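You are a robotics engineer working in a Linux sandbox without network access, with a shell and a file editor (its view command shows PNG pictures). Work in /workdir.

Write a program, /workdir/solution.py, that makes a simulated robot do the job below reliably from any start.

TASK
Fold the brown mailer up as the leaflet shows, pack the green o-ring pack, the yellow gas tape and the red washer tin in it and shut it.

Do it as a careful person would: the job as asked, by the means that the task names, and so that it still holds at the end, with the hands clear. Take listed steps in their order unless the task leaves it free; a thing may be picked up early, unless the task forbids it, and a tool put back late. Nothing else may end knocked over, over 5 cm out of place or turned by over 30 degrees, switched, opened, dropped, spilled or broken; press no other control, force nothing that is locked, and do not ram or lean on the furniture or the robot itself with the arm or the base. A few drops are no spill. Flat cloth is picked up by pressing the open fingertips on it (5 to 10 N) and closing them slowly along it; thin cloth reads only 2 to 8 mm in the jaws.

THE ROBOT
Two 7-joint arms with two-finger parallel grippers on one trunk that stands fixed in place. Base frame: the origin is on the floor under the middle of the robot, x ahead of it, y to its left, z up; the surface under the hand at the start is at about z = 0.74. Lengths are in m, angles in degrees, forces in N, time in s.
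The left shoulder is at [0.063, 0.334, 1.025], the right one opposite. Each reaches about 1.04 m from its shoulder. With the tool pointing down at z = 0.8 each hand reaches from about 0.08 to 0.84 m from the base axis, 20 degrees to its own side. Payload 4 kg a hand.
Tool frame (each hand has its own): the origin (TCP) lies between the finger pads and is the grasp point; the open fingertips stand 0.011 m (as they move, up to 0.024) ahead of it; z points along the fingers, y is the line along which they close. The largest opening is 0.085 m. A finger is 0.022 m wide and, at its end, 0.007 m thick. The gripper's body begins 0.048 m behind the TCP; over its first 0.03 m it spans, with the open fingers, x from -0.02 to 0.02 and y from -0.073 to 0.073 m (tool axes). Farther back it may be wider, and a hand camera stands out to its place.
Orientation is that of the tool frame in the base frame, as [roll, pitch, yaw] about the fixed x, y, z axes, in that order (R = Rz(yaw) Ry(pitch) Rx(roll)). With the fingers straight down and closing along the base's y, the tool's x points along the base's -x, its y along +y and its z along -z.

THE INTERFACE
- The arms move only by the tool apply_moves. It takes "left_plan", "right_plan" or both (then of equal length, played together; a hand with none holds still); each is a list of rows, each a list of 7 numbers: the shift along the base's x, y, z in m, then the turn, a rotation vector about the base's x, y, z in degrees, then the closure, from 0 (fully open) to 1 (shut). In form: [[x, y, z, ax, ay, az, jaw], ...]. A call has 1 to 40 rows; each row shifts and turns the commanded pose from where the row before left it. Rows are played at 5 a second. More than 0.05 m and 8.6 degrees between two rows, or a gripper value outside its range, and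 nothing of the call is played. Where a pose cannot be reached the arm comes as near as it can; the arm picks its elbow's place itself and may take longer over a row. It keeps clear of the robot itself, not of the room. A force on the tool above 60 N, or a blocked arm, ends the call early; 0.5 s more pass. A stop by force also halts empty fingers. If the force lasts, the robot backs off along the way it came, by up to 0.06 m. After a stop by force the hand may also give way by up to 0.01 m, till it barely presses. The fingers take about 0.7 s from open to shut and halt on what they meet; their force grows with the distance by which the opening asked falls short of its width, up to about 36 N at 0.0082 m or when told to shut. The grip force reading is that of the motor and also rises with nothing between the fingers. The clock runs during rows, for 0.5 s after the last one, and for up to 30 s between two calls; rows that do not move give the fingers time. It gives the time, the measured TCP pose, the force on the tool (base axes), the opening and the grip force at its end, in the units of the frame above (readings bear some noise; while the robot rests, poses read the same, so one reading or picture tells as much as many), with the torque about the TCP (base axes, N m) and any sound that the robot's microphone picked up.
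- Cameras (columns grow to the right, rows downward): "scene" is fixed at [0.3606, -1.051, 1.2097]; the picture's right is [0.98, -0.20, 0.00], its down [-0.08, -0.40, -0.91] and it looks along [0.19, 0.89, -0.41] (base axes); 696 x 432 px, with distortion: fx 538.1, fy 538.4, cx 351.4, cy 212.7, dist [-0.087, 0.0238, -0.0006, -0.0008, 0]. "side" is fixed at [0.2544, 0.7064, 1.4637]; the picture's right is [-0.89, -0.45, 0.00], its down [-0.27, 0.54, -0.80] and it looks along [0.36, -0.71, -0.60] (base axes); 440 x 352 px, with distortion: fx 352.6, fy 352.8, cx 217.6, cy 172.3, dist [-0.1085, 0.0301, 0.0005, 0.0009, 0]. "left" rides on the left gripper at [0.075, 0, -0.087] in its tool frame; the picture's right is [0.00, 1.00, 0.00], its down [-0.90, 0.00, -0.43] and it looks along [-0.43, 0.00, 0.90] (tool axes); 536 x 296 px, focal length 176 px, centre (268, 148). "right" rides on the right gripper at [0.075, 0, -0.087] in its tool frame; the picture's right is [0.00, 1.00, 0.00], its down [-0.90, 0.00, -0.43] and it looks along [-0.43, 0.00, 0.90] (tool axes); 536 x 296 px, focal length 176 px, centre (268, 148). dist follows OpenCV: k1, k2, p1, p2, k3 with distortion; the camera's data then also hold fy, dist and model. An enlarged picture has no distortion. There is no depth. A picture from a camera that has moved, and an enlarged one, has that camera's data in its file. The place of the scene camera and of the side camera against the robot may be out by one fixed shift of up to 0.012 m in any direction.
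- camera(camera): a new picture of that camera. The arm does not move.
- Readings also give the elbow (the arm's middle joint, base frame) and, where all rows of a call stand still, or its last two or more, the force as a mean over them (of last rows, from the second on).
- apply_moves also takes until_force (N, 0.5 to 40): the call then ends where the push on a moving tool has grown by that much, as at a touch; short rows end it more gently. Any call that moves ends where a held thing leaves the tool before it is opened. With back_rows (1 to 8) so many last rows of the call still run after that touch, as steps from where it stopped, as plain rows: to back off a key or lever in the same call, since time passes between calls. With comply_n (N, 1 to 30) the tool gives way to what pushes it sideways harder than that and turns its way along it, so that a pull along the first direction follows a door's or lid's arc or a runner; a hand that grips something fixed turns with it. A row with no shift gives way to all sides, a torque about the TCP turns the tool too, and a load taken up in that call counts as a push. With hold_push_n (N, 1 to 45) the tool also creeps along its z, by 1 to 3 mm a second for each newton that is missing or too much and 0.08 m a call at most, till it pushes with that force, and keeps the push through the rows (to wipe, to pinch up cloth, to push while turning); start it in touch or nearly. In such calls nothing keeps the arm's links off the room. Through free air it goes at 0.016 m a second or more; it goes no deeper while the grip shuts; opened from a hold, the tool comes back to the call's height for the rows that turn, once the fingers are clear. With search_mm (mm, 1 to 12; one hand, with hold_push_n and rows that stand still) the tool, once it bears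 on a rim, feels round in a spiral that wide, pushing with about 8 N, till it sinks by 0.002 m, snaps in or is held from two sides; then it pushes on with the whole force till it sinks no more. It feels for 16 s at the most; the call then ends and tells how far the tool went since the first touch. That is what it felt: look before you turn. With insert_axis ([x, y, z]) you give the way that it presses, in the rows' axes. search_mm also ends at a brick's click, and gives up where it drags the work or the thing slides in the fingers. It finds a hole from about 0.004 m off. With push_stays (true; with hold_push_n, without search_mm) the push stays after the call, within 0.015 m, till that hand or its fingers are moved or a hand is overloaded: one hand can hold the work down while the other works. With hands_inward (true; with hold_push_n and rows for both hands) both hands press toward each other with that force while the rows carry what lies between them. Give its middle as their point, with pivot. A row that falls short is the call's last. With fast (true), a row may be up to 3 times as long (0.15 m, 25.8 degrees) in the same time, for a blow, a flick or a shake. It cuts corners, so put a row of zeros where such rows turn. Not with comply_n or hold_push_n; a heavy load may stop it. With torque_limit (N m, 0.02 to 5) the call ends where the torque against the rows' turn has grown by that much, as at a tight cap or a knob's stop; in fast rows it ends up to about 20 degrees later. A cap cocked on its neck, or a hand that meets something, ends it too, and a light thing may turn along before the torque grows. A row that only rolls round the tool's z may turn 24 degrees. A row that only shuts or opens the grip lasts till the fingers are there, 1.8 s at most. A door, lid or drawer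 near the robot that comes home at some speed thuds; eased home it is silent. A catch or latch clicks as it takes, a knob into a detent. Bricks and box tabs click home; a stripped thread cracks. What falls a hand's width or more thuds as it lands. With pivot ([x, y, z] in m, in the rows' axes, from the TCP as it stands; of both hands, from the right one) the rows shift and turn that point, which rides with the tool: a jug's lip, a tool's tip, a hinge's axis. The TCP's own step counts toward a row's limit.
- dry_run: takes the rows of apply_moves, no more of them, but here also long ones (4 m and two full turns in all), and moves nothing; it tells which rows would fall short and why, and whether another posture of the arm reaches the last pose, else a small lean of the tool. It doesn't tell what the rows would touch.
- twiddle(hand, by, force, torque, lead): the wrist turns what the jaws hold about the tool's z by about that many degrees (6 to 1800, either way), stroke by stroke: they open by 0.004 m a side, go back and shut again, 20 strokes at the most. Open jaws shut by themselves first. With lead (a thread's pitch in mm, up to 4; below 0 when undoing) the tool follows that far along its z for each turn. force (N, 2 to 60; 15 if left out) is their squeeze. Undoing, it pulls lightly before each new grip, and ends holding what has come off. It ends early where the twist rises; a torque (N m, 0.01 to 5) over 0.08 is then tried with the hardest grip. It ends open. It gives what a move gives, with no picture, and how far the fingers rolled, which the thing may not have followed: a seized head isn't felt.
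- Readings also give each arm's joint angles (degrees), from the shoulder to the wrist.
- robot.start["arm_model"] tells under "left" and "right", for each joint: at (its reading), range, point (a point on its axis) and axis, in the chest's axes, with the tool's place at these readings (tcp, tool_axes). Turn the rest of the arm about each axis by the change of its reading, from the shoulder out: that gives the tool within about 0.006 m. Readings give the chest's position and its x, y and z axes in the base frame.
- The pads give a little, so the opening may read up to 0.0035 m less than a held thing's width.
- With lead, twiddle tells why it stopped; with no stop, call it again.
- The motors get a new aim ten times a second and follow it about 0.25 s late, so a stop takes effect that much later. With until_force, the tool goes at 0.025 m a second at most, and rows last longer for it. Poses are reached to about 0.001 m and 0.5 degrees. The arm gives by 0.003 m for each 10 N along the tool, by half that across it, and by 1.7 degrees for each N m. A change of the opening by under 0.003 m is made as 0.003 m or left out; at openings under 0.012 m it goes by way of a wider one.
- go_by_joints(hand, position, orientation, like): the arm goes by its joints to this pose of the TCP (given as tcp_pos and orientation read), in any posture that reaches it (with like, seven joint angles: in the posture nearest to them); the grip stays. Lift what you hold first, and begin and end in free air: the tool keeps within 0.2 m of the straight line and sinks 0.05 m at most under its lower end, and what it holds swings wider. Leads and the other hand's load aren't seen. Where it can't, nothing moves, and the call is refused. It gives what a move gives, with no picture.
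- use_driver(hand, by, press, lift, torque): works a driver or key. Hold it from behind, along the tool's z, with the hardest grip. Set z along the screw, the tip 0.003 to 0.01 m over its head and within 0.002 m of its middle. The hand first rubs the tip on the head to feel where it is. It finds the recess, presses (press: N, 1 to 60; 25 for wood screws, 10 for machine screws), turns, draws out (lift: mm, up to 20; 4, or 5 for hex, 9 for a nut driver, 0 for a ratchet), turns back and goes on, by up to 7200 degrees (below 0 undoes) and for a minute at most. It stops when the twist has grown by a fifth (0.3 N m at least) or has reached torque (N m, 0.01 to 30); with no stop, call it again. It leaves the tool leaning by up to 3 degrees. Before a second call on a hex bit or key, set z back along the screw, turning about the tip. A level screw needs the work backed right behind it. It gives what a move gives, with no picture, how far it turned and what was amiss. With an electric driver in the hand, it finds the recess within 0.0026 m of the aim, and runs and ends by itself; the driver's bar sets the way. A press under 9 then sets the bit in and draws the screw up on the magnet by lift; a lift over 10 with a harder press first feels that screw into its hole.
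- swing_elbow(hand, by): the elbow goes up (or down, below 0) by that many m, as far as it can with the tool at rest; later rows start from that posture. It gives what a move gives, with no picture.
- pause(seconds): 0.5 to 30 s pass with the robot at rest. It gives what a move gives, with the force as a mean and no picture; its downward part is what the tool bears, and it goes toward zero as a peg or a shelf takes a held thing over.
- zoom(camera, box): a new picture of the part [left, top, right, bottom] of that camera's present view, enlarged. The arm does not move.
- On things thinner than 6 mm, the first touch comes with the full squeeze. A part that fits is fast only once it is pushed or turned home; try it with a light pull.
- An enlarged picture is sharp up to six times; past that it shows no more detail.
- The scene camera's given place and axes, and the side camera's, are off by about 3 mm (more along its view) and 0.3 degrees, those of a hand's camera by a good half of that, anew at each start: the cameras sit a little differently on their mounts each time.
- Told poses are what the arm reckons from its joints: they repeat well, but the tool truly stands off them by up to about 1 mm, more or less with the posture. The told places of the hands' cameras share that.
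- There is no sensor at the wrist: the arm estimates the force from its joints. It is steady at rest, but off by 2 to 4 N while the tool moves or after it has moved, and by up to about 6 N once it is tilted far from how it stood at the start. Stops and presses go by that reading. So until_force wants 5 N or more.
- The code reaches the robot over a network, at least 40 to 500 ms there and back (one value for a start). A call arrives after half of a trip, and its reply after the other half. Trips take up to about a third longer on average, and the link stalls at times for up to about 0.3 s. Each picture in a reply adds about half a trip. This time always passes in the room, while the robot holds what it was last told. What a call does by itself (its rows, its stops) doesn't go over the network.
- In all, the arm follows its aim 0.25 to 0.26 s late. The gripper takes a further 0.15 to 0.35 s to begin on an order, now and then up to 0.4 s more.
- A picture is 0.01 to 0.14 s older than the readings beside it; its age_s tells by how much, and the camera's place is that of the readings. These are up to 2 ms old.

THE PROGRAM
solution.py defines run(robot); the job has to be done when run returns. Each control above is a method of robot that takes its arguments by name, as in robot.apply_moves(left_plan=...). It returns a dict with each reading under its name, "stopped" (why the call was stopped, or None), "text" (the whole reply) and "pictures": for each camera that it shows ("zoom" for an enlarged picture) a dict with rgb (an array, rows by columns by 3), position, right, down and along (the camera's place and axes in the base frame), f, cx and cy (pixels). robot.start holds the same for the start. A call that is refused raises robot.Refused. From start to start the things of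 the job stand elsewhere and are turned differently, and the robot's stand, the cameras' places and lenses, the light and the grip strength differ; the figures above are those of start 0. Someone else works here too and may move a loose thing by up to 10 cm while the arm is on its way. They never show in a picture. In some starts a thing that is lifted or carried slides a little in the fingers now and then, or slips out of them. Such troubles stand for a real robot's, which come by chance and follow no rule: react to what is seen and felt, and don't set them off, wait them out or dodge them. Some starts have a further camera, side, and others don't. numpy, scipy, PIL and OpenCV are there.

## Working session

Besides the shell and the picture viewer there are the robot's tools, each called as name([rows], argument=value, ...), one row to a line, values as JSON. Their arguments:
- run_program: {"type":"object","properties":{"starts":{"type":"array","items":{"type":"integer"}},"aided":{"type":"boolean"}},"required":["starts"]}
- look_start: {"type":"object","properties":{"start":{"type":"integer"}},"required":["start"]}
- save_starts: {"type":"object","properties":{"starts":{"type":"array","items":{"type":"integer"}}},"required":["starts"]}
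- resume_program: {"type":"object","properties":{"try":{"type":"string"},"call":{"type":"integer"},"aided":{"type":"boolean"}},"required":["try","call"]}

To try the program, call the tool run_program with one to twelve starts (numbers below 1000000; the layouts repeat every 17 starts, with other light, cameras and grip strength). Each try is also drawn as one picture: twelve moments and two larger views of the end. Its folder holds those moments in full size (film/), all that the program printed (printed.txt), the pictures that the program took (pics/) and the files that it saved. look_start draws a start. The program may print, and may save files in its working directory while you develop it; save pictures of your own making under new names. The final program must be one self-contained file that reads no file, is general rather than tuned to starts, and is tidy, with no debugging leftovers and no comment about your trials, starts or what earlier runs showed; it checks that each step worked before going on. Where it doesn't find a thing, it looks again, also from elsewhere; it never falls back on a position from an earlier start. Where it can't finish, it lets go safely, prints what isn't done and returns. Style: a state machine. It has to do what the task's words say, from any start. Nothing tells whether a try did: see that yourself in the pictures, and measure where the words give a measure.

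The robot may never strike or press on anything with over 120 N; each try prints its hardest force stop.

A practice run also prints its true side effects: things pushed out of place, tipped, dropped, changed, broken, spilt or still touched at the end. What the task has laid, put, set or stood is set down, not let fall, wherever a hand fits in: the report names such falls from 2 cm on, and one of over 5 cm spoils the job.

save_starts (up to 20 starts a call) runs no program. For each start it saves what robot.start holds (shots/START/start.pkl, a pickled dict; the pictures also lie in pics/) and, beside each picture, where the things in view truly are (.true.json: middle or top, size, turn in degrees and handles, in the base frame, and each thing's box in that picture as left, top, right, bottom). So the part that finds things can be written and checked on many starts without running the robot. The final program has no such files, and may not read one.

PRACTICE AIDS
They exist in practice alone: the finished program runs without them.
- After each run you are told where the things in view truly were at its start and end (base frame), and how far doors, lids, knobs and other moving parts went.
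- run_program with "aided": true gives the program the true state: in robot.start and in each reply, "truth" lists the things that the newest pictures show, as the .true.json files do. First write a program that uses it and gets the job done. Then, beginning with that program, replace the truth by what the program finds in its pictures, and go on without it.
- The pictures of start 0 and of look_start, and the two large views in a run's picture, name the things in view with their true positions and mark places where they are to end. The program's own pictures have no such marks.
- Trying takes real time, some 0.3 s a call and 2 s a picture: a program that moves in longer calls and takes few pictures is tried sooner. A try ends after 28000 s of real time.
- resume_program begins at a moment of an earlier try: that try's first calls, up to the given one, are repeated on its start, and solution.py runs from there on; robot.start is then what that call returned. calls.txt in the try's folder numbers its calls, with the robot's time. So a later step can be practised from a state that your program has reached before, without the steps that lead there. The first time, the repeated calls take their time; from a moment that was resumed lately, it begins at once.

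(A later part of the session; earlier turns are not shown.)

run_program(starts=[1001,1002,1003,1004,1005,1006,1007,1008,1009])

```text
start 1001: the program ran to its end; ended at 1621 s after 603 calls; force stops 0; side effects: none; picture: runs/062_start1001/film.png
truly, at the start (base frame, m): brown mailer middle [0.565, 0.131, 0.741], turned 126.0 degrees; green o-ring pack middle [0.529, -0.301, 0.748], turned -154.0 degrees; brown mailer inside top [0.562, 0.128, 0.743], turned 126.0 degrees; yellow gas tape middle [0.684, -0.218, 0.748], turned -45.0 degrees; red washer tin middle [0.616, 0.371, 0.748], turned -81.0 degrees; brown mailer right outer wall middle [0.486, 0.238, 0.741], turned to -0.0 degrees (shut 90.0, open 0.0); brown mailer right wall top middle [0.464, 0.268, 0.741], turned to 0.0 degrees (shut 90.0, open 0.0); brown mailer right inner wall middle [0.442, 0.298, 0.741], turned to 0.0 degrees (shut 90.0, open 0.0); brown mailer right front ear middle [0.568, 0.283, 0.741], turned to -0.0 degrees (shut 90.0, open 0.0); brown mailer right back ear middle [0.419, 0.174, 0.741], turned to 0.0 degrees (shut 90.0, open 0.0); brown mailer left lid wing middle [0.483, -0.07, 0.741], turned to 0.0 degrees (shut 90.0, open 0.0); brown mailer front wall middle [0.64, 0.186, 0.741], turned to 0.0 degrees (shut 90.0, open 0.0); brown mailer back wall middle [0.49, 0.075, 0.741], turned to -0.0 degrees (shut 90.0, open 0.0); brown mailer tuck flap middle [0.345, -0.032, 0.741], turned to -0.0 degrees (shut 90.0, open 0.0); brown mailer lid middle [0.416, 0.021, 0.741], turned to -0.0 degrees (shut 90.0, open 0.0); brown mailer right lid wing middle [0.349, 0.111, 0.741], turned to 0.0 degrees (shut 90.0, open 0.0)
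truly, at the end (base frame, m): brown mailer middle [0.561, 0.01, 0.741], turned -87.0 degrees; green o-ring pack middle [0.54, 0.007, 0.751], turned -86.0 degrees; brown mailer inside top [0.565, 0.01, 0.743], turned -87.0 degrees; yellow gas tape middle [0.59, -0.036, 0.751], turned -37.0 degrees; red washer tin middle [0.585, 0.032, 0.751], turned -76.0 degrees; brown mailer left wall top middle [0.556, 0.105, 0.811], turned to 89.3 degrees (shut 90.0, open 0.0); brown mailer right wall top middle [0.565, -0.085, 0.811], turned to 88.6 degrees (shut 90.0, open 0.0); brown mailer left front ear middle [0.523, 0.103, 0.775], turned to 89.5 degrees (shut 90.0, open 0.0); brown mailer left outer wall middle [0.556, 0.109, 0.776], turned to 89.6 degrees (shut 90.0, open 0.0); brown mailer left inner wall middle [0.556, 0.101, 0.777], turned to 90.1 degrees (shut 90.0, open 0.0); brown mailer left lid wing middle [0.558, 0.091, 0.783], turned to 103.2 degrees (shut 90.0, open 0.0); brown mailer right front ear middle [0.532, -0.087, 0.775], turned to 89.5 degrees (shut 90.0, open 0.0); brown mailer left back ear middle [0.588, 0.107, 0.774], turned to 89.5 degrees (shut 90.0, open 0.0); brown mailer right outer wall middle [0.565, -0.088, 0.776], turned to 89.6 degrees (shut 90.0, open 0.0); brown mailer right inner wall middle [0.565, -0.081, 0.777], turned to 90.8 degrees (shut 90.0, open 0.0); brown mailer right lid wing middle [0.566, -0.072, 0.783], turned to 100.1 degrees (shut 90.0, open 0.0)
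truly, parts that move: brown mailer right outer wall turns from 90 (shut) to 0 (open) degrees: -0 at the start, -0 to 90.4 on the way, 89.6 at the end; brown mailer right wall top turns from 90 (shut) to 0 (open) degrees: 0 at the start, 0 to 98.2 on the way, 88.6 at the end; brown mailer right inner wall turns from 90 (shut) to 0 (open) degrees: 0 at the start, 0 to 107.1 on the way, 90.8 at the end; brown mailer right front ear turns from 90 (shut) to 0 (open) degrees: -0 at the start, -61.9 to 164.1 on the way, 89.5 at the end; brown mailer right back ear turns from 90 (shut) to 0 (open) degrees: 0 at the start, -63 to 165.8 on the way, 89.5 at the end; brown mailer left lid wing turns from 90 (shut) to 0 (open) degrees: 0 at the start, 0 to 172 on the way, 103.2 at the end; brown mailer front wall turns from 90 (shut) to 0 (open) degrees: 0 at the start, 0 to 157.2 on the way, 89.2 at the end; brown mailer back wall turns from 90 (shut) to 0 (open) degrees: -0 at the start, -0.3 to 157.4 on the way, 91.1 at the end
The mailer is folded, packed and shut.

start 1002: the program ran to its end; ended at 1600 s after 580 calls; force stops 0; side effects: none; picture: runs/062_start1002/film.png
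truly, at the start (base frame, m): brown mailer middle [0.532, -0.113, 0.741], turned -53.0 degrees; green o-ring pack middle [0.797, -0.276, 0.748], turned 49.0 degrees; brown mailer inside top [0.535, -0.11, 0.743], turned -53.0 degrees; yellow gas tape middle [0.504, -0.343, 0.748], turned -51.0 degrees; red washer tin middle [0.693, 0.203, 0.748], turned -44.0 degrees; brown mailer left back ear middle [0.533, 0.04, 0.741], turned to 0.0 degrees (shut 90.0, open 0.0); brown mailer left lid wing middle [0.613, 0.089, 0.741], turned to 0.0 degrees (shut 90.0, open 0.0); brown mailer left outer wall middle [0.452, -0.006, 0.741], turned to -0.0 degrees (shut 90.0, open 0.0); brown mailer left wall top middle [0.43, 0.024, 0.741], turned to 0.0 degrees (shut 90.0, open 0.0); brown mailer left inner wall middle [0.407, 0.054, 0.741], turned to 0.0 degrees (shut 90.0, open 0.0); brown mailer back wall middle [0.607, -0.056, 0.741], turned to -0.0 degrees (shut 90.0, open 0.0); brown mailer lid middle [0.68, -0.001, 0.741], turned to -0.0 degrees (shut 90.0, open 0.0); brown mailer right front ear middle [0.531, -0.265, 0.741], turned to -0.0 degrees (shut 90.0, open 0.0); brown mailer left front ear middle [0.386, -0.071, 0.741], turned to -0.0 degrees (shut 90.0, open 0.0); brown mailer tuck flap middle [0.751, 0.052, 0.741], turned to -0.0 degrees (shut 90.0, open 0.0); brown mailer front wall middle [0.458, -0.169, 0.741], turned to 0.0 degrees (shut 90.0, open 0.0)
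truly, at the end (base frame, m): brown mailer middle [0.565, 0.002, 0.741], turned -87.0 degrees; green o-ring pack middle [0.544, 0.002, 0.751], turned 93.0 degrees; brown mailer inside top [0.569, 0.003, 0.743], turned -87.0 degrees; yellow gas tape middle [0.595, -0.029, 0.751], turned -50.0 degrees; red washer tin middle [0.591, 0.026, 0.751], turned -40.0 degrees; brown mailer left wall top middle [0.559, 0.097, 0.811], turned to 88.3 degrees (shut 90.0, open 0.0); brown mailer right wall top middle [0.57, -0.093, 0.81], turned to 90.7 degrees (shut 90.0, open 0.0); brown mailer left front ear middle [0.527, 0.095, 0.775], turned to 89.5 degrees (shut 90.0, open 0.0); brown mailer right front ear middle [0.537, -0.094, 0.775], turned to 89.5 degrees (shut 90.0, open 0.0); brown mailer left outer wall middle [0.559, 0.101, 0.776], turned to 89.6 degrees (shut 90.0, open 0.0); brown mailer left inner wall middle [0.56, 0.094, 0.777], turned to 91.1 degrees (shut 90.0, open 0.0); brown mailer left lid wing middle [0.561, 0.083, 0.783], turned to 103.2 degrees (shut 90.0, open 0.0); brown mailer right outer wall middle [0.571, -0.096, 0.776], turned to 89.6 degrees (shut 90.0, open 0.0); brown mailer right inner wall middle [0.57, -0.089, 0.776], turned to 88.7 degrees (shut 90.0, open 0.0); brown mailer right lid wing middle [0.571, -0.08, 0.783], turned to 100.2 degrees (shut 90.0, open 0.0); brown mailer left back ear middle [0.591, 0.099, 0.774], turned to 89.5 degrees (shut 90.0, open 0.0)
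truly, parts that move: brown mailer left back ear turns from 90 (shut) to 0 (open) degrees: 0 at the start, -45.4 to 167.5 on the way, 89.5 at the end; brown mailer left lid wing turns from 90 (shut) to 0 (open) degrees: 0 at the start, 0 to 172 on the way, 103.2 at the end; brown mailer left outer wall turns from 90 (shut) to 0 (open) degrees: -0 at the start, -0 to 90.4 on the way, 89.6 at the end; brown mailer left wall top turns from 90 (shut) to 0 (open) degrees: 0 at the start, -0.3 to 98.3 on the way, 88.3 at the end; brown mailer left inner wall turns from 90 (shut) to 0 (open) degrees: 0 at the start, -1.3 to 108.3 on the way, 91.1 at the end; brown mailer back wall turns from 90 (shut) to 0 (open) degrees: -0 at the start, -0.1 to 153.2 on the way, 91.1 at the end; brown mailer lid turns from 90 (shut) to 0 (open) degrees: -0 at the start, -1.1 to 91.2 on the way, 91.1 at the end; brown mailer right front ear turns from 90 (shut) to 0 (open) degrees: -0 at the start, -60.2 to 165.6 on the way, 89.5 at the end
The mailer is folded, packed and shut.

start 1003: the program ran to its end; ended at 1570 s after 537 calls; force stops 0; side effects: none; picture: runs/062_start1003/film.png
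truly, at the start (base frame, m): brown mailer middle [0.611, -0.229, 0.741], turned -64.0 degrees; green o-ring pack middle [0.522, -0.52, 0.748], turned 10.0 degrees; brown mailer inside top [0.615, -0.227, 0.743], turned -64.0 degrees; yellow gas tape middle [0.477, -0.43, 0.748], turned -72.0 degrees; red washer tin middle [0.615, 0.069, 0.748], turned -59.0 degrees; brown mailer right front ear middle [0.582, -0.379, 0.741], turned to -0.0 degrees (shut 90.0, open 0.0); brown mailer left inner wall middle [0.52, -0.042, 0.741], turned to 0.0 degrees (shut 90.0, open 0.0); brown mailer right inner wall middle [0.702, -0.416, 0.741], turned to 0.0 degrees (shut 90.0, open 0.0); brown mailer left front ear middle [0.475, -0.16, 0.741], turned to -0.0 degrees (shut 90.0, open 0.0); brown mailer left wall top middle [0.536, -0.076, 0.741], turned to 0.0 degrees (shut 90.0, open 0.0); brown mailer right wall top middle [0.686, -0.383, 0.741], turned to 0.0 degrees (shut 90.0, open 0.0); brown mailer right outer wall middle [0.669, -0.349, 0.741], turned to -0.0 degrees (shut 90.0, open 0.0); brown mailer left outer wall middle [0.553, -0.11, 0.741], turned to -0.0 degrees (shut 90.0, open 0.0); brown mailer front wall middle [0.527, -0.27, 0.741], turned to 0.0 degrees (shut 90.0, open 0.0); brown mailer left back ear middle [0.641, -0.08, 0.741], turned to 0.0 degrees (shut 90.0, open 0.0); brown mailer right back ear middle [0.747, -0.298, 0.741], turned to 0.0 degrees (shut 90.0, open 0.0)
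truly, at the end (base frame, m): brown mailer middle [0.558, 0.001, 0.741], turned -87.0 degrees; green o-ring pack middle [0.538, -0.002, 0.751], turned 94.0 degrees; brown mailer inside top [0.562, 0.001, 0.743], turned -87.0 degrees; yellow gas tape middle [0.588, -0.047, 0.751], turned -72.0 degrees; red washer tin middle [0.583, 0.023, 0.751], turned -55.0 degrees; brown mailer left wall top middle [0.552, 0.096, 0.811], turned to 89.1 degrees (shut 90.0, open 0.0); brown mailer right wall top middle [0.563, -0.094, 0.811], turned to 90.2 degrees (shut 90.0, open 0.0); brown mailer left front ear middle [0.519, 0.094, 0.775], turned to 89.5 degrees (shut 90.0, open 0.0); brown mailer right front ear middle [0.53, -0.096, 0.775], turned to 89.5 degrees (shut 90.0, open 0.0); brown mailer left outer wall middle [0.552, 0.1, 0.776], turned to 89.6 degrees (shut 90.0, open 0.0); brown mailer left inner wall middle [0.552, 0.092, 0.777], turned to 90.3 degrees (shut 90.0, open 0.0); brown mailer left lid wing middle [0.554, 0.082, 0.783], turned to 103.2 degrees (shut 90.0, open 0.0); brown mailer right outer wall middle [0.564, -0.097, 0.776], turned to 89.6 degrees (shut 90.0, open 0.0); brown mailer right inner wall middle [0.563, -0.09, 0.777], turned to 89.2 degrees (shut 90.0, open 0.0); brown mailer right lid wing middle [0.564, -0.08, 0.783], turned to 102.1 degrees (shut 90.0, open 0.0); brown mailer left back ear middle [0.584, 0.098, 0.774], turned to 89.5 degrees (shut 90.0, open 0.0)
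truly, parts that move: brown mailer right front ear turns from 90 (shut) to 0 (open) degrees: -0 at the start, -60.1 to 162.9 on the way, 89.5 at the end; brown mailer left inner wall turns from 90 (shut) to 0 (open) degrees: 0 at the start, -0.7 to 107 on the way, 90.3 at the end; brown mailer right inner wall turns from 90 (shut) to 0 (open) degrees: 0 at the start, 0 to 107.3 on the way, 89.2 at the end; brown mailer left front ear turns from 90 (shut) to 0 (open) degrees: -0 at the start, -46.8 to 167.2 on the way, 89.5 at the end; brown mailer left wall top turns from 90 (shut) to 0 (open) degrees: 0 at the start, 0 to 98.1 on the way, 89.1 at the end; brown mailer right wall top turns from 90 (shut) to 0 (open) degrees: 0 at the start, 0 to 99.4 on the way, 90.2 at the end; brown mailer right outer wall turns from 90 (shut) to 0 (open) degrees: -0 at the start, -0 to 90.4 on the way, 89.6 at the end; brown mailer left outer wall turns from 90 (shut) to 0 (open) degrees: -0 at the start, -0 to 90.4 on the way, 89.6 at the end
The mailer is folded, packed and shut.

start 1004: the program ran to its end; ended at 1543 s after 537 calls; force stops 0; side effects: none; picture: runs/062_start1004/film.png
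truly, at the start (base frame, m): brown mailer middle [0.564, -0.061, 0.741], turned -89.0 degrees; green o-ring pack middle [0.703, -0.289, 0.748], turned 65.0 degrees; brown mailer inside top [0.568, -0.061, 0.743], turned -89.0 degrees; yellow gas tape middle [0.573, -0.407, 0.748], turned -91.0 degrees; red washer tin middle [0.624, 0.303, 0.748], turned 99.0 degrees; brown mailer right front ear middle [0.474, -0.184, 0.741], turned to -0.0 degrees (shut 90.0, open 0.0); brown mailer right wall top middle [0.568, -0.232, 0.741], turned to 0.0 degrees (shut 90.0, open 0.0); brown mailer right inner wall middle [0.569, -0.269, 0.741], turned to 0.0 degrees (shut 90.0, open 0.0); brown mailer right outer wall middle [0.567, -0.194, 0.741], turned to -0.0 degrees (shut 90.0, open 0.0); brown mailer left inner wall middle [0.559, 0.147, 0.741], turned to 0.0 degrees (shut 90.0, open 0.0); brown mailer left wall top middle [0.56, 0.11, 0.741], turned to 0.0 degrees (shut 90.0, open 0.0); brown mailer left outer wall middle [0.561, 0.072, 0.741], turned to -0.0 degrees (shut 90.0, open 0.0); brown mailer left front ear middle [0.469, 0.058, 0.741], turned to -0.0 degrees (shut 90.0, open 0.0); brown mailer front wall middle [0.47, -0.063, 0.741], turned to 0.0 degrees (shut 90.0, open 0.0); brown mailer right back ear middle [0.659, -0.18, 0.741], turned to 0.0 degrees (shut 90.0, open 0.0); brown mailer left back ear middle [0.653, 0.063, 0.741], turned to 0.0 degrees (shut 90.0, open 0.0)
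truly, at the end (base frame, m): brown mailer middle [0.549, 0.002, 0.741], turned -87.0 degrees; green o-ring pack middle [0.53, 0.002, 0.751], turned 93.0 degrees; brown mailer inside top [0.553, 0.002, 0.743], turned -87.0 degrees; yellow gas tape middle [0.58, -0.042, 0.751], turned -94.0 degrees; red washer tin middle [0.575, 0.028, 0.751], turned 103.0 degrees; brown mailer left wall top middle [0.543, 0.097, 0.811], turned to 88.7 degrees (shut 90.0, open 0.0); brown mailer right wall top middle [0.554, -0.093, 0.81], turned to 90.9 degrees (shut 90.0, open 0.0); brown mailer left front ear middle [0.51, 0.095, 0.775], turned to 89.5 degrees (shut 90.0, open 0.0); brown mailer right front ear middle [0.521, -0.095, 0.775], turned to 89.5 degrees (shut 90.0, open 0.0); brown mailer left outer wall middle [0.543, 0.1, 0.776], turned to 89.6 degrees (shut 90.0, open 0.0); brown mailer left inner wall middle [0.544, 0.093, 0.777], turned to 90.7 degrees (shut 90.0, open 0.0); brown mailer left lid wing middle [0.545, 0.083, 0.783], turned to 103.2 degrees (shut 90.0, open 0.0); brown mailer right outer wall middle [0.554, -0.096, 0.776], turned to 89.6 degrees (shut 90.0, open 0.0); brown mailer right inner wall middle [0.553, -0.089, 0.776], turned to 88.5 degrees (shut 90.0, open 0.0); brown mailer right lid wing middle [0.554, -0.08, 0.783], turned to 100.5 degrees (shut 90.0, open 0.0); brown mailer right back ear middle [0.586, -0.091, 0.774], turned to 89.5 degrees (shut 90.0, open 0.0)
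truly, parts that move: brown mailer right front ear turns from 90 (shut) to 0 (open) degrees: -0 at the start, -62.4 to 164.7 on the way, 89.5 at the end; brown mailer right wall top turns from 90 (shut) to 0 (open) degrees: 0 at the start, 0 to 98 on the way, 90.9 at the end; brown mailer right inner wall turns from 90 (shut) to 0 (open) degrees: 0 at the start, 0 to 107.9 on the way, 88.5 at the end; brown mailer right outer wall turns from 90 (shut) to 0 (open) degrees: -0 at the start, -0 to 90.4 on the way, 89.6 at the end; brown mailer left inner wall turns from 90 (shut) to 0 (open) degrees: 0 at the start, -1.1 to 107.6 on the way, 90.7 at the end; brown mailer left wall top turns from 90 (shut) to 0 (open) degrees: 0 at the start, 0 to 98.4 on the way, 88.7 at the end; brown mailer left outer wall turns from 90 (shut) to 0 (open) degrees: -0 at the start, -0 to 90.4 on the way, 89.6 at the end; brown mailer left front ear turns from 90 (shut) to 0 (open) degrees: -0 at the start, -59.6 to 169.6 on the way, 89.5 at the end
The mailer is folded, packed and shut.

start 1005: the program ran to its end; ended at 1417 s after 540 calls; force stops 0; side effects: none; picture: runs/062_start1005/film.png
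truly, at the start (base frame, m): brown mailer middle [0.605, -0.011, 0.741], turned -111.0 degrees; green o-ring pack middle [0.77, -0.272, 0.748], turned 40.0 degrees; brown mailer inside top [0.609, -0.012, 0.743], turned -111.0 degrees; yellow gas tape middle [0.552, -0.306, 0.748], turned 136.0 degrees; red washer tin middle [0.735, 0.322, 0.748], turned -119.0 degrees; brown mailer left front ear middle [0.563, 0.135, 0.741], turned to -0.0 degrees (shut 90.0, open 0.0); brown mailer left wall top middle [0.667, 0.148, 0.741], turned to 0.0 degrees (shut 90.0, open 0.0); brown mailer left inner wall middle [0.68, 0.183, 0.741], turned to 0.0 degrees (shut 90.0, open 0.0); brown mailer left outer wall middle [0.653, 0.113, 0.741], turned to -0.0 degrees (shut 90.0, open 0.0); brown mailer front wall middle [0.518, 0.023, 0.741], turned to 0.0 degrees (shut 90.0, open 0.0); brown mailer right inner wall middle [0.53, -0.205, 0.741], turned to 0.0 degrees (shut 90.0, open 0.0); brown mailer right wall top middle [0.544, -0.17, 0.741], turned to 0.0 degrees (shut 90.0, open 0.0); brown mailer right outer wall middle [0.557, -0.135, 0.741], turned to -0.0 degrees (shut 90.0, open 0.0); brown mailer right front ear middle [0.475, -0.091, 0.741], turned to -0.0 degrees (shut 90.0, open 0.0); brown mailer left back ear middle [0.735, 0.069, 0.741], turned to 0.0 degrees (shut 90.0, open 0.0); brown mailer right back ear middle [0.647, -0.157, 0.741], turned to 0.0 degrees (shut 90.0, open 0.0)
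truly, at the end (base frame, m): brown mailer middle [0.563, 0.002, 0.741], turned -87.0 degrees; green o-ring pack middle [0.539, 0.001, 0.751], turned 94.0 degrees; brown mailer inside top [0.567, 0.003, 0.743], turned -87.0 degrees; yellow gas tape middle [0.592, -0.042, 0.751], turned 143.0 degrees; red washer tin middle [0.589, 0.027, 0.751], turned -116.0 degrees; brown mailer left wall top middle [0.558, 0.097, 0.81], turned to 90.7 degrees (shut 90.0, open 0.0); brown mailer right wall top middle [0.569, -0.093, 0.811], turned to 88.5 degrees (shut 90.0, open 0.0); brown mailer left front ear middle [0.525, 0.095, 0.775], turned to 89.5 degrees (shut 90.0, open 0.0); brown mailer right front ear middle [0.536, -0.095, 0.775], turned to 89.5 degrees (shut 90.0, open 0.0); brown mailer left outer wall middle [0.558, 0.101, 0.776], turned to 89.6 degrees (shut 90.0, open 0.0); brown mailer left inner wall middle [0.558, 0.094, 0.776], turned to 88.7 degrees (shut 90.0, open 0.0); brown mailer left lid wing middle [0.56, 0.083, 0.783], turned to 103.2 degrees (shut 90.0, open 0.0); brown mailer right outer wall middle [0.569, -0.096, 0.776], turned to 89.6 degrees (shut 90.0, open 0.0); brown mailer right inner wall middle [0.568, -0.089, 0.777], turned to 90.9 degrees (shut 90.0, open 0.0); brown mailer right lid wing middle [0.569, -0.079, 0.783], turned to 102.6 degrees (shut 90.0, open 0.0); brown mailer left back ear middle [0.59, 0.099, 0.774], turned to 89.5 degrees (shut 90.0, open 0.0)
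truly, parts that move: brown mailer left front ear turns from 90 (shut) to 0 (open) degrees: -0 at the start, -37.2 to 166 on the way, 89.5 at the end; brown mailer left wall top turns from 90 (shut) to 0 (open) degrees: 0 at the start, 0 to 98.2 on the way, 90.7 at the end; brown mailer left inner wall turns from 90 (shut) to 0 (open) degrees: 0 at the start, -1.4 to 107.8 on the way, 88.7 at the end; brown mailer left outer wall turns from 90 (shut) to 0 (open) degrees: -0 at the start, -0 to 90.3 on the way, 89.6 at the end; brown mailer front wall turns from 90 (shut) to 0 (open) degrees: 0 at the start, 0 to 151.1 on the way, 89.2 at the end; brown mailer right inner wall turns from 90 (shut) to 0 (open) degrees: 0 at the start, 0 to 109.8 on the way, 90.9 at the end; brown mailer right wall top turns from 90 (shut) to 0 (open) degrees: 0 at the start, 0 to 89.6 on the way, 88.5 at the end; brown mailer right outer wall turns from 90 (shut) to 0 (open) degrees: -0 at the start, -0 to 91.6 on the way, 89.6 at the end
The mailer is folded, packed and shut.

start 1006: the program ran to its end; ended at 1708 s after 582 calls; force stops 0; side effects: none; picture: runs/062_start1006/film.png
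truly, at the start (base frame, m): brown mailer middle [0.595, 0.028, 0.741], turned -122.0 degrees; green o-ring pack middle [0.65, -0.289, 0.748], turned 113.0 degrees; brown mailer inside top [0.598, 0.026, 0.743], turned -122.0 degrees; yellow gas tape middle [0.555, -0.258, 0.748], turned -120.0 degrees; red washer tin middle [0.517, 0.404, 0.748], turned -42.0 degrees; brown mailer left front ear middle [0.581, 0.18, 0.741], turned to -0.0 degrees (shut 90.0, open 0.0); brown mailer front wall middle [0.516, 0.078, 0.741], turned to 0.0 degrees (shut 90.0, open 0.0); brown mailer left outer wall middle [0.665, 0.141, 0.741], turned to -0.0 degrees (shut 90.0, open 0.0); brown mailer right inner wall middle [0.484, -0.148, 0.741], turned to 0.0 degrees (shut 90.0, open 0.0); brown mailer left wall top middle [0.685, 0.173, 0.741], turned to 0.0 degrees (shut 90.0, open 0.0); brown mailer right back ear middle [0.608, -0.124, 0.741], turned to 0.0 degrees (shut 90.0, open 0.0); brown mailer left inner wall middle [0.705, 0.204, 0.741], turned to 0.0 degrees (shut 90.0, open 0.0); brown mailer right wall top middle [0.504, -0.117, 0.741], turned to 0.0 degrees (shut 90.0, open 0.0); brown mailer right lid wing middle [0.692, -0.166, 0.741], turned to 0.0 degrees (shut 90.0, open 0.0); brown mailer right outer wall middle [0.524, -0.085, 0.741], turned to -0.0 degrees (shut 90.0, open 0.0); brown mailer right front ear middle [0.452, -0.026, 0.741], turned to -0.0 degrees (shut 90.0, open 0.0)
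truly, at the end (base frame, m): brown mailer middle [0.548, 0.001, 0.741], turned -88.0 degrees; green o-ring pack middle [0.527, 0.001, 0.751], turned 93.0 degrees; brown mailer inside top [0.552, 0.001, 0.743], turned -88.0 degrees; yellow gas tape middle [0.578, -0.047, 0.751], turned -125.0 degrees; red washer tin middle [0.576, 0.022, 0.751], turned -41.0 degrees; brown mailer left wall top middle [0.544, 0.096, 0.81], turned to 92.8 degrees (shut 90.0, open 0.0); brown mailer right wall top middle [0.551, -0.095, 0.811], turned to 88.8 degrees (shut 90.0, open 0.0); brown mailer left front ear middle [0.511, 0.095, 0.775], turned to 89.5 degrees (shut 90.0, open 0.0); brown mailer right front ear middle [0.518, -0.096, 0.775], turned to 89.5 degrees (shut 90.0, open 0.0); brown mailer left outer wall middle [0.544, 0.099, 0.776], turned to 89.6 degrees (shut 90.0, open 0.0); brown mailer right outer wall middle [0.551, -0.098, 0.776], turned to 89.6 degrees (shut 90.0, open 0.0); brown mailer left inner wall middle [0.544, 0.092, 0.776], turned to 86.6 degrees (shut 90.0, open 0.0); brown mailer left lid wing middle [0.546, 0.082, 0.783], turned to 103.2 degrees (shut 90.0, open 0.0); brown mailer right inner wall middle [0.551, -0.091, 0.777], turned to 90.6 degrees (shut 90.0, open 0.0); brown mailer right lid wing middle [0.552, -0.082, 0.783], turned to 100.5 degrees (shut 90.0, open 0.0); brown mailer left back ear middle [0.576, 0.097, 0.774], turned to 89.5 degrees (shut 90.0, open 0.0)
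truly, parts that move: brown mailer left front ear turns from 90 (shut) to 0 (open) degrees: -0 at the start, -37.2 to 172 on the way, 89.5 at the end; brown mailer front wall turns from 90 (shut) to 0 (open) degrees: 0 at the start, 0 to 151 on the way, 89.2 at the end; brown mailer left outer wall turns from 90 (shut) to 0 (open) degrees: -0 at the start, -0 to 90.4 on the way, 89.6 at the end; brown mailer right inner wall turns from 90 (shut) to 0 (open) degrees: 0 at the start, 0 to 107.1 on the way, 90.6 at the end; brown mailer left wall top turns from 90 (shut) to 0 (open) degrees: 0 at the start, 0 to 98.1 on the way, 92.8 at the end; brown mailer right back ear turns from 90 (shut) to 0 (open) degrees: 0 at the start, -56.8 to 163.1 on the way, 89.5 at the end; brown mailer left inner wall turns from 90 (shut) to 0 (open) degrees: 0 at the start, -1.6 to 106.7 on the way, 86.6 at the end; brown mailer right wall top turns from 90 (shut) to 0 (open) degrees: 0 at the start, 0 to 95.6 on the way, 88.8 at the end
The mailer is folded, packed and shut.

start 1007: the program ran to its end; ended at 1449 s after 513 calls; force stops 0; side effects: none; picture: runs/062_start1007/film.png
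truly, at the start (base frame, m): brown mailer middle [0.557, -0.058, 0.741], turned -98.0 degrees; green o-ring pack middle [0.724, -0.319, 0.748], turned -162.0 degrees; brown mailer inside top [0.561, -0.059, 0.743], turned -98.0 degrees; yellow gas tape middle [0.584, -0.442, 0.748], turned 42.0 degrees; red washer tin middle [0.679, 0.296, 0.748], turned 62.0 degrees; brown mailer right inner wall middle [0.529, -0.264, 0.741], turned to 0.0 degrees (shut 90.0, open 0.0); brown mailer left outer wall middle [0.575, 0.073, 0.741], turned to -0.0 degrees (shut 90.0, open 0.0); brown mailer left front ear middle [0.482, 0.074, 0.741], turned to -0.0 degrees (shut 90.0, open 0.0); brown mailer left wall top middle [0.58, 0.111, 0.741], turned to 0.0 degrees (shut 90.0, open 0.0); brown mailer left inner wall middle [0.585, 0.148, 0.741], turned to 0.0 degrees (shut 90.0, open 0.0); brown mailer right wall top middle [0.534, -0.228, 0.741], turned to 0.0 degrees (shut 90.0, open 0.0); brown mailer left back ear middle [0.665, 0.049, 0.741], turned to 0.0 degrees (shut 90.0, open 0.0); brown mailer front wall middle [0.465, -0.046, 0.741], turned to 0.0 degrees (shut 90.0, open 0.0); brown mailer right outer wall middle [0.539, -0.19, 0.741], turned to -0.0 degrees (shut 90.0, open 0.0); brown mailer right back ear middle [0.632, -0.191, 0.741], turned to 0.0 degrees (shut 90.0, open 0.0); brown mailer back wall middle [0.65, -0.071, 0.741], turned to -0.0 degrees (shut 90.0, open 0.0)
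truly, at the end (base frame, m): brown mailer middle [0.548, 0.004, 0.741], turned -87.0 degrees; green o-ring pack middle [0.524, 0.005, 0.751], turned -87.0 degrees; brown mailer inside top [0.552, 0.005, 0.743], turned -87.0 degrees; yellow gas tape middle [0.577, -0.042, 0.751], turned 53.0 degrees; red washer tin middle [0.574, 0.029, 0.751], turned 63.0 degrees; brown mailer left wall top middle [0.543, 0.1, 0.81], turned to 91.0 degrees (shut 90.0, open 0.0); brown mailer right wall top middle [0.552, -0.091, 0.81], turned to 91.0 degrees (shut 90.0, open 0.0); brown mailer left front ear middle [0.51, 0.098, 0.775], turned to 89.5 degrees (shut 90.0, open 0.0); brown mailer left outer wall middle [0.543, 0.103, 0.776], turned to 89.6 degrees (shut 90.0, open 0.0); brown mailer right front ear middle [0.519, -0.092, 0.775], turned to 89.5 degrees (shut 90.0, open 0.0); brown mailer left inner wall middle [0.543, 0.096, 0.776], turned to 88.4 degrees (shut 90.0, open 0.0); brown mailer left lid wing middle [0.545, 0.086, 0.783], turned to 103.2 degrees (shut 90.0, open 0.0); brown mailer right outer wall middle [0.553, -0.094, 0.776], turned to 89.6 degrees (shut 90.0, open 0.0); brown mailer right inner wall middle [0.552, -0.087, 0.776], turned to 88.4 degrees (shut 90.0, open 0.0); brown mailer right lid wing middle [0.553, -0.077, 0.783], turned to 102.6 degrees (shut 90.0, open 0.0); brown mailer left back ear middle [0.575, 0.101, 0.774], turned to 89.5 degrees (shut 90.0, open 0.0)
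truly, parts that move: brown mailer right inner wall turns from 90 (shut) to 0 (open) degrees: 0 at the start, 0 to 99.3 on the way, 88.4 at the end; brown mailer left outer wall turns from 90 (shut) to 0 (open) degrees: -0 at the start, -0 to 90.4 on the way, 89.6 at the end; brown mailer left front ear turns from 90 (shut) to 0 (open) degrees: -0 at the start, -60.7 to 172 on the way, 89.5 at the end; brown mailer left wall top turns from 90 (shut) to 0 (open) degrees: 0 at the start, 0 to 99.6 on the way, 91 at the end; brown mailer left inner wall turns from 90 (shut) to 0 (open) degrees: 0 at the start, -1.6 to 99.4 on the way, 88.4 at the end; brown mailer right wall top turns from 90 (shut) to 0 (open) degrees: 0 at the start, 0 to 99.4 on the way, 91 at the end; brown mailer left back ear turns from 90 (shut) to 0 (open) degrees: 0 at the start, -60 to 162.8 on the way, 89.5 at the end; brown mailer front wall turns from 90 (shut) to 0 (open) degrees: 0 at the start, 0 to 157.9 on the way, 89.2 at the end
The mailer is folded, packed and shut.

start 1008: the program ran to its end; ended at 1719 s after 556 calls; force stops 0; side effects: none; picture: runs/062_start1008/film.png
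truly, at the start (base frame, m): brown mailer middle [0.553, -0.094, 0.741], turned -57.0 degrees; green o-ring pack middle [0.472, -0.456, 0.748], turned 171.0 degrees; brown mailer inside top [0.556, -0.092, 0.743], turned -57.0 degrees; yellow gas tape middle [0.377, -0.252, 0.748], turned -60.0 degrees; red washer tin middle [0.418, 0.199, 0.748], turned 6.0 degrees; brown mailer left back ear middle [0.564, 0.058, 0.741], turned to 0.0 degrees (shut 90.0, open 0.0); brown mailer right front ear middle [0.542, -0.246, 0.741], turned to -0.0 degrees (shut 90.0, open 0.0); brown mailer left wall top middle [0.46, 0.049, 0.741], turned to 0.0 degrees (shut 90.0, open 0.0); brown mailer left outer wall middle [0.48, 0.017, 0.741], turned to -0.0 degrees (shut 90.0, open 0.0); brown mailer left inner wall middle [0.439, 0.08, 0.741], turned to 0.0 degrees (shut 90.0, open 0.0); brown mailer left lid wing middle [0.647, 0.101, 0.741], turned to 0.0 degrees (shut 90.0, open 0.0); brown mailer right inner wall middle [0.666, -0.269, 0.741], turned to 0.0 degrees (shut 90.0, open 0.0); brown mailer back wall middle [0.631, -0.043, 0.741], turned to -0.0 degrees (shut 90.0, open 0.0); brown mailer right wall top middle [0.646, -0.238, 0.741], turned to 0.0 degrees (shut 90.0, open 0.0); brown mailer right outer wall middle [0.625, -0.206, 0.741], turned to -0.0 degrees (shut 90.0, open 0.0); brown mailer left front ear middle [0.409, -0.043, 0.741], turned to -0.0 degrees (shut 90.0, open 0.0)
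truly, at the end (base frame, m): brown mailer middle [0.554, 0.005, 0.741], turned -87.0 degrees; green o-ring pack middle [0.533, 0.009, 0.751], turned 94.0 degrees; brown mailer inside top [0.558, 0.006, 0.743], turned -87.0 degrees; yellow gas tape middle [0.584, -0.039, 0.751], turned -53.0 degrees; red washer tin middle [0.58, 0.03, 0.751], turned 13.0 degrees; brown mailer left wall top middle [0.549, 0.101, 0.81], turned to 91.6 degrees (shut 90.0, open 0.0); brown mailer right wall top middle [0.558, -0.09, 0.81], turned to 91.4 degrees (shut 90.0, open 0.0); brown mailer left front ear middle [0.516, 0.099, 0.775], turned to 89.5 degrees (shut 90.0, open 0.0); brown mailer left outer wall middle [0.549, 0.104, 0.776], turned to 89.6 degrees (shut 90.0, open 0.0); brown mailer right front ear middle [0.525, -0.091, 0.775], turned to 89.5 degrees (shut 90.0, open 0.0); brown mailer left inner wall middle [0.55, 0.097, 0.776], turned to 87.8 degrees (shut 90.0, open 0.0); brown mailer left lid wing middle [0.551, 0.086, 0.783], turned to 103.2 degrees (shut 90.0, open 0.0); brown mailer right outer wall middle [0.558, -0.093, 0.776], turned to 89.6 degrees (shut 90.0, open 0.0); brown mailer right inner wall middle [0.558, -0.086, 0.776], turned to 88.0 degrees (shut 90.0, open 0.0); brown mailer left back ear middle [0.581, 0.102, 0.774], turned to 89.5 degrees (shut 90.0, open 0.0); brown mailer right lid wing middle [0.558, -0.077, 0.783], turned to 101.0 degrees (shut 90.0, open 0.0)
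truly, parts that move: brown mailer left back ear turns from 90 (shut) to 0 (open) degrees: 0 at the start, -49.5 to 166.2 on the way, 89.5 at the end; brown mailer right front ear turns from 90 (shut) to 0 (open) degrees: -0 at the start, -60.6 to 166.4 on the way, 89.5 at the end; brown mailer left wall top turns from 90 (shut) to 0 (open) degrees: 0 at the start, -0.1 to 98 on the way, 91.6 at the end; brown mailer left outer wall turns from 90 (shut) to 0 (open) degrees: -0 at the start, -0 to 90.4 on the way, 89.6 at the end; brown mailer left inner wall turns from 90 (shut) to 0 (open) degrees: 0 at the start, -1.5 to 108.4 on the way, 87.8 at the end; brown mailer left lid wing turns from 90 (shut) to 0 (open) degrees: 0 at the start, 0 to 172 on the way, 103.2 at the end; brown mailer right inner wall turns from 90 (shut) to 0 (open) degrees: 0 at the start, 0 to 106.8 on the way, 88 at the end; brown mailer back wall turns from 90 (shut) to 0 (open) degrees: -0 at the start, -0.2 to 154.4 on the way, 91.1 at the end
Setback in make_room: stopped in row 10 (left hand): the held thing left the tool; the commanded pose is now the measured one
The mailer is folded, packed and shut.

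start 1009: the program ran to its end; ended at 1742 s after 614 calls; force stops 0; side effects: none; picture: runs/062_start1009/film.png
truly, at the start (base frame, m): brown mailer middle [0.557, -0.071, 0.741], turned 118.0 degrees; green o-ring pack middle [0.395, -0.395, 0.748], turned -8.0 degrees; brown mailer inside top [0.554, -0.073, 0.743], turned 118.0 degrees; yellow gas tape middle [0.502, -0.344, 0.748], turned 155.0 degrees; red washer tin middle [0.451, 0.218, 0.748], turned -101.0 degrees; brown mailer right inner wall middle [0.459, 0.112, 0.741], turned to 0.0 degrees (shut 90.0, open 0.0); brown mailer right wall top middle [0.476, 0.079, 0.741], turned to 0.0 degrees (shut 90.0, open 0.0); brown mailer right front ear middle [0.581, 0.079, 0.741], turned to -0.0 degrees (shut 90.0, open 0.0); brown mailer right outer wall middle [0.494, 0.046, 0.741], turned to -0.0 degrees (shut 90.0, open 0.0); brown mailer left lid wing middle [0.447, -0.258, 0.741], turned to 0.0 degrees (shut 90.0, open 0.0); brown mailer right back ear middle [0.418, -0.008, 0.741], turned to 0.0 degrees (shut 90.0, open 0.0); brown mailer front wall middle [0.639, -0.027, 0.741], turned to 0.0 degrees (shut 90.0, open 0.0); brown mailer left back ear middle [0.533, -0.222, 0.741], turned to 0.0 degrees (shut 90.0, open 0.0); brown mailer lid middle [0.394, -0.159, 0.741], turned to -0.0 degrees (shut 90.0, open 0.0); brown mailer tuck flap middle [0.316, -0.201, 0.741], turned to -0.0 degrees (shut 90.0, open 0.0); brown mailer back wall middle [0.475, -0.115, 0.741], turned to -0.0 degrees (shut 90.0, open 0.0)
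truly, at the end (base frame, m): brown mailer middle [0.551, 0.002, 0.741], turned -88.0 degrees; green o-ring pack middle [0.532, 0.007, 0.751], turned -88.0 degrees; brown mailer inside top [0.555, 0.002, 0.743], turned -88.0 degrees; yellow gas tape middle [0.579, -0.039, 0.751], turned 165.0 degrees; red washer tin middle [0.578, 0.028, 0.751], turned -99.0 degrees; brown mailer left wall top middle [0.548, 0.097, 0.811], turned to 88.0 degrees (shut 90.0, open 0.0); brown mailer right wall top middle [0.554, -0.094, 0.811], turned to 90.2 degrees (shut 90.0, open 0.0); brown mailer left front ear middle [0.515, 0.096, 0.775], turned to 89.5 degrees (shut 90.0, open 0.0); brown mailer right front ear middle [0.521, -0.095, 0.775], turned to 89.5 degrees (shut 90.0, open 0.0); brown mailer left outer wall middle [0.548, 0.1, 0.776], turned to 89.6 degrees (shut 90.0, open 0.0); brown mailer left inner wall middle [0.548, 0.093, 0.777], turned to 91.4 degrees (shut 90.0, open 0.0); brown mailer right outer wall middle [0.554, -0.097, 0.776], turned to 89.6 degrees (shut 90.0, open 0.0); brown mailer left lid wing middle [0.549, 0.083, 0.783], turned to 103.2 degrees (shut 90.0, open 0.0); brown mailer right inner wall middle [0.554, -0.09, 0.777], turned to 89.2 degrees (shut 90.0, open 0.0); brown mailer right lid wing middle [0.555, -0.08, 0.783], turned to 101.0 degrees (shut 90.0, open 0.0); brown mailer left back ear middle [0.58, 0.098, 0.774], turned to 89.5 degrees (shut 90.0, open 0.0)
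truly, parts that move: brown mailer right inner wall turns from 90 (shut) to 0 (open) degrees: 0 at the start, 0 to 109.7 on the way, 89.2 at the end; brown mailer right wall top turns from 90 (shut) to 0 (open) degrees: 0 at the start, 0 to 99 on the way, 90.2 at the end; brown mailer right front ear turns from 90 (shut) to 0 (open) degrees: -0 at the start, -60.3 to 165.9 on the way, 89.5 at the end; brown mailer right outer wall turns from 90 (shut) to 0 (open) degrees: -0 at the start, -0 to 90.4 on the way, 89.6 at the end; brown mailer left lid wing turns from 90 (shut) to 0 (open) degrees: 0 at the start, 0 to 172 on the way, 103.2 at the end; brown mailer right back ear turns from 90 (shut) to 0 (open) degrees: 0 at the start, -60.2 to 167 on the way, 89.5 at the end; brown mailer front wall turns from 90 (shut) to 0 (open) degrees: 0 at the start, 0 to 152.3 on the way, 89.2 at the end; brown mailer left back ear turns from 90 (shut) to 0 (open) degrees: 0 at the start, -41 to 165.8 on the way, 89.5 at the end
The mailer is folded, packed and shut.
```

View /workdir/runs/062_start1008/film.png

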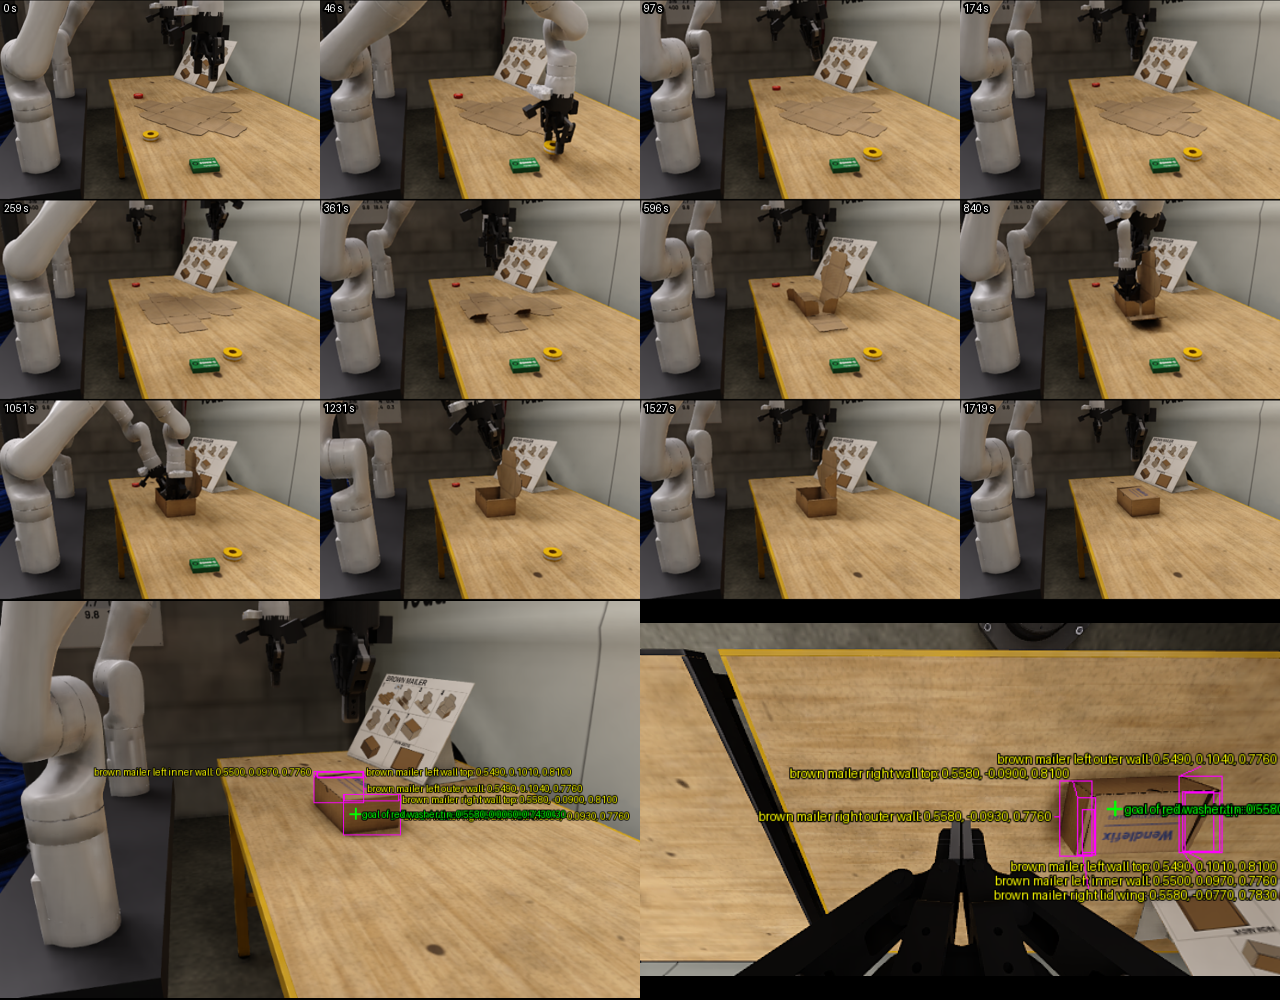

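```bash
cd /workdir && ls runs/062_start1008 runs/062_start1008/film && cat dev/fin.py | head -30
```

```text
runs/062_start1008:
calls.txt
film
film.png
pics
printed.txt
solution.py

runs/062_start1008/film:
00_0s.png
01_46s.png
02_97s.png
03_174s.png
04_259s.png
05_361s.png
06_596s.png
07_840s.png
08_1051s.png
09_1231s.png
10_1527s.png
11_1719s.png
"""fin.py run_start...: how the last look scores lid angles"""
exec(open('/workdir/dev/lib.py').read())
def last(r):
    c=sorted(glob.glob(rundir(r)+'/c[0-9]*.pkl')); n=ids(r)[-2:]
    c=[x for x in c if int(x[-7:-4])<n[0]][-1]; j=pickle.load(open(c,'rb'))['job']
    m=Mailer(Place(*j['mailer'][1][1:]),dict(j['mailer'][2])); vs=[load(r,k) for k in n]
    for v in vs: v.find_edges(m.place.origin)
    m.bends.update({'back wall':90.,'front wall':90.,"left wing": 100.0, "right wing": 100.0, "tuck": 90.0,'lid':90.})
    return m,vs,j['fixed']+["left wing", "right wing", "tuck"]
if __name__=='__main__':
  ims=[]
  for r in sys.argv[1:]:
    m,vs,fixed=last(r); f,q=track(m,vs,{'lid':(30,94)},fixed+['front wall','back wall']); print('lid %.0f'%f.bends['lid'],end=' ')
    print(r,'q=%.2f'%q,'bw=%.0f'%f.bends['back wall'],' '.join('%d:%.0f/%d'%(a,np.sum((s:=support(f.changed(bends={'lid':a}),vs))-CHANCE),len(s)) for a in (46,56,66,76,80,84,88,90,92)))
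    ims+=[overlay(f,v,1) for v in vs]
  sheet(ims[:4],2)
```

```bash
cd /workdir && cat > dev/ends.py <<'EOF'
import sys,glob
from PIL import Image,ImageDraw
ds=sorted(glob.glob('/workdir/runs/'+sys.argv[1]+'_start*')); W,H=420,232
S=Image.new('RGB',(3*W,H*((len(ds)+2)//3)))
for k,d in enumerate(ds):
    p=sorted(glob.glob(d+'/pics/*.png'))[-2]; im=Image.open(p).convert('RGB').resize((W,H)); ImageDraw.Draw(im).text((4,4),d.split('/')[-1]+' '+p.split('/')[-1],fill=(255,255,0))
    S.paste(im,(k%3*W,k//3*H))
S.save('/workdir/dev/ends.png')
EOF
python3 dev/ends.py 062
```

```text
(no output)
```

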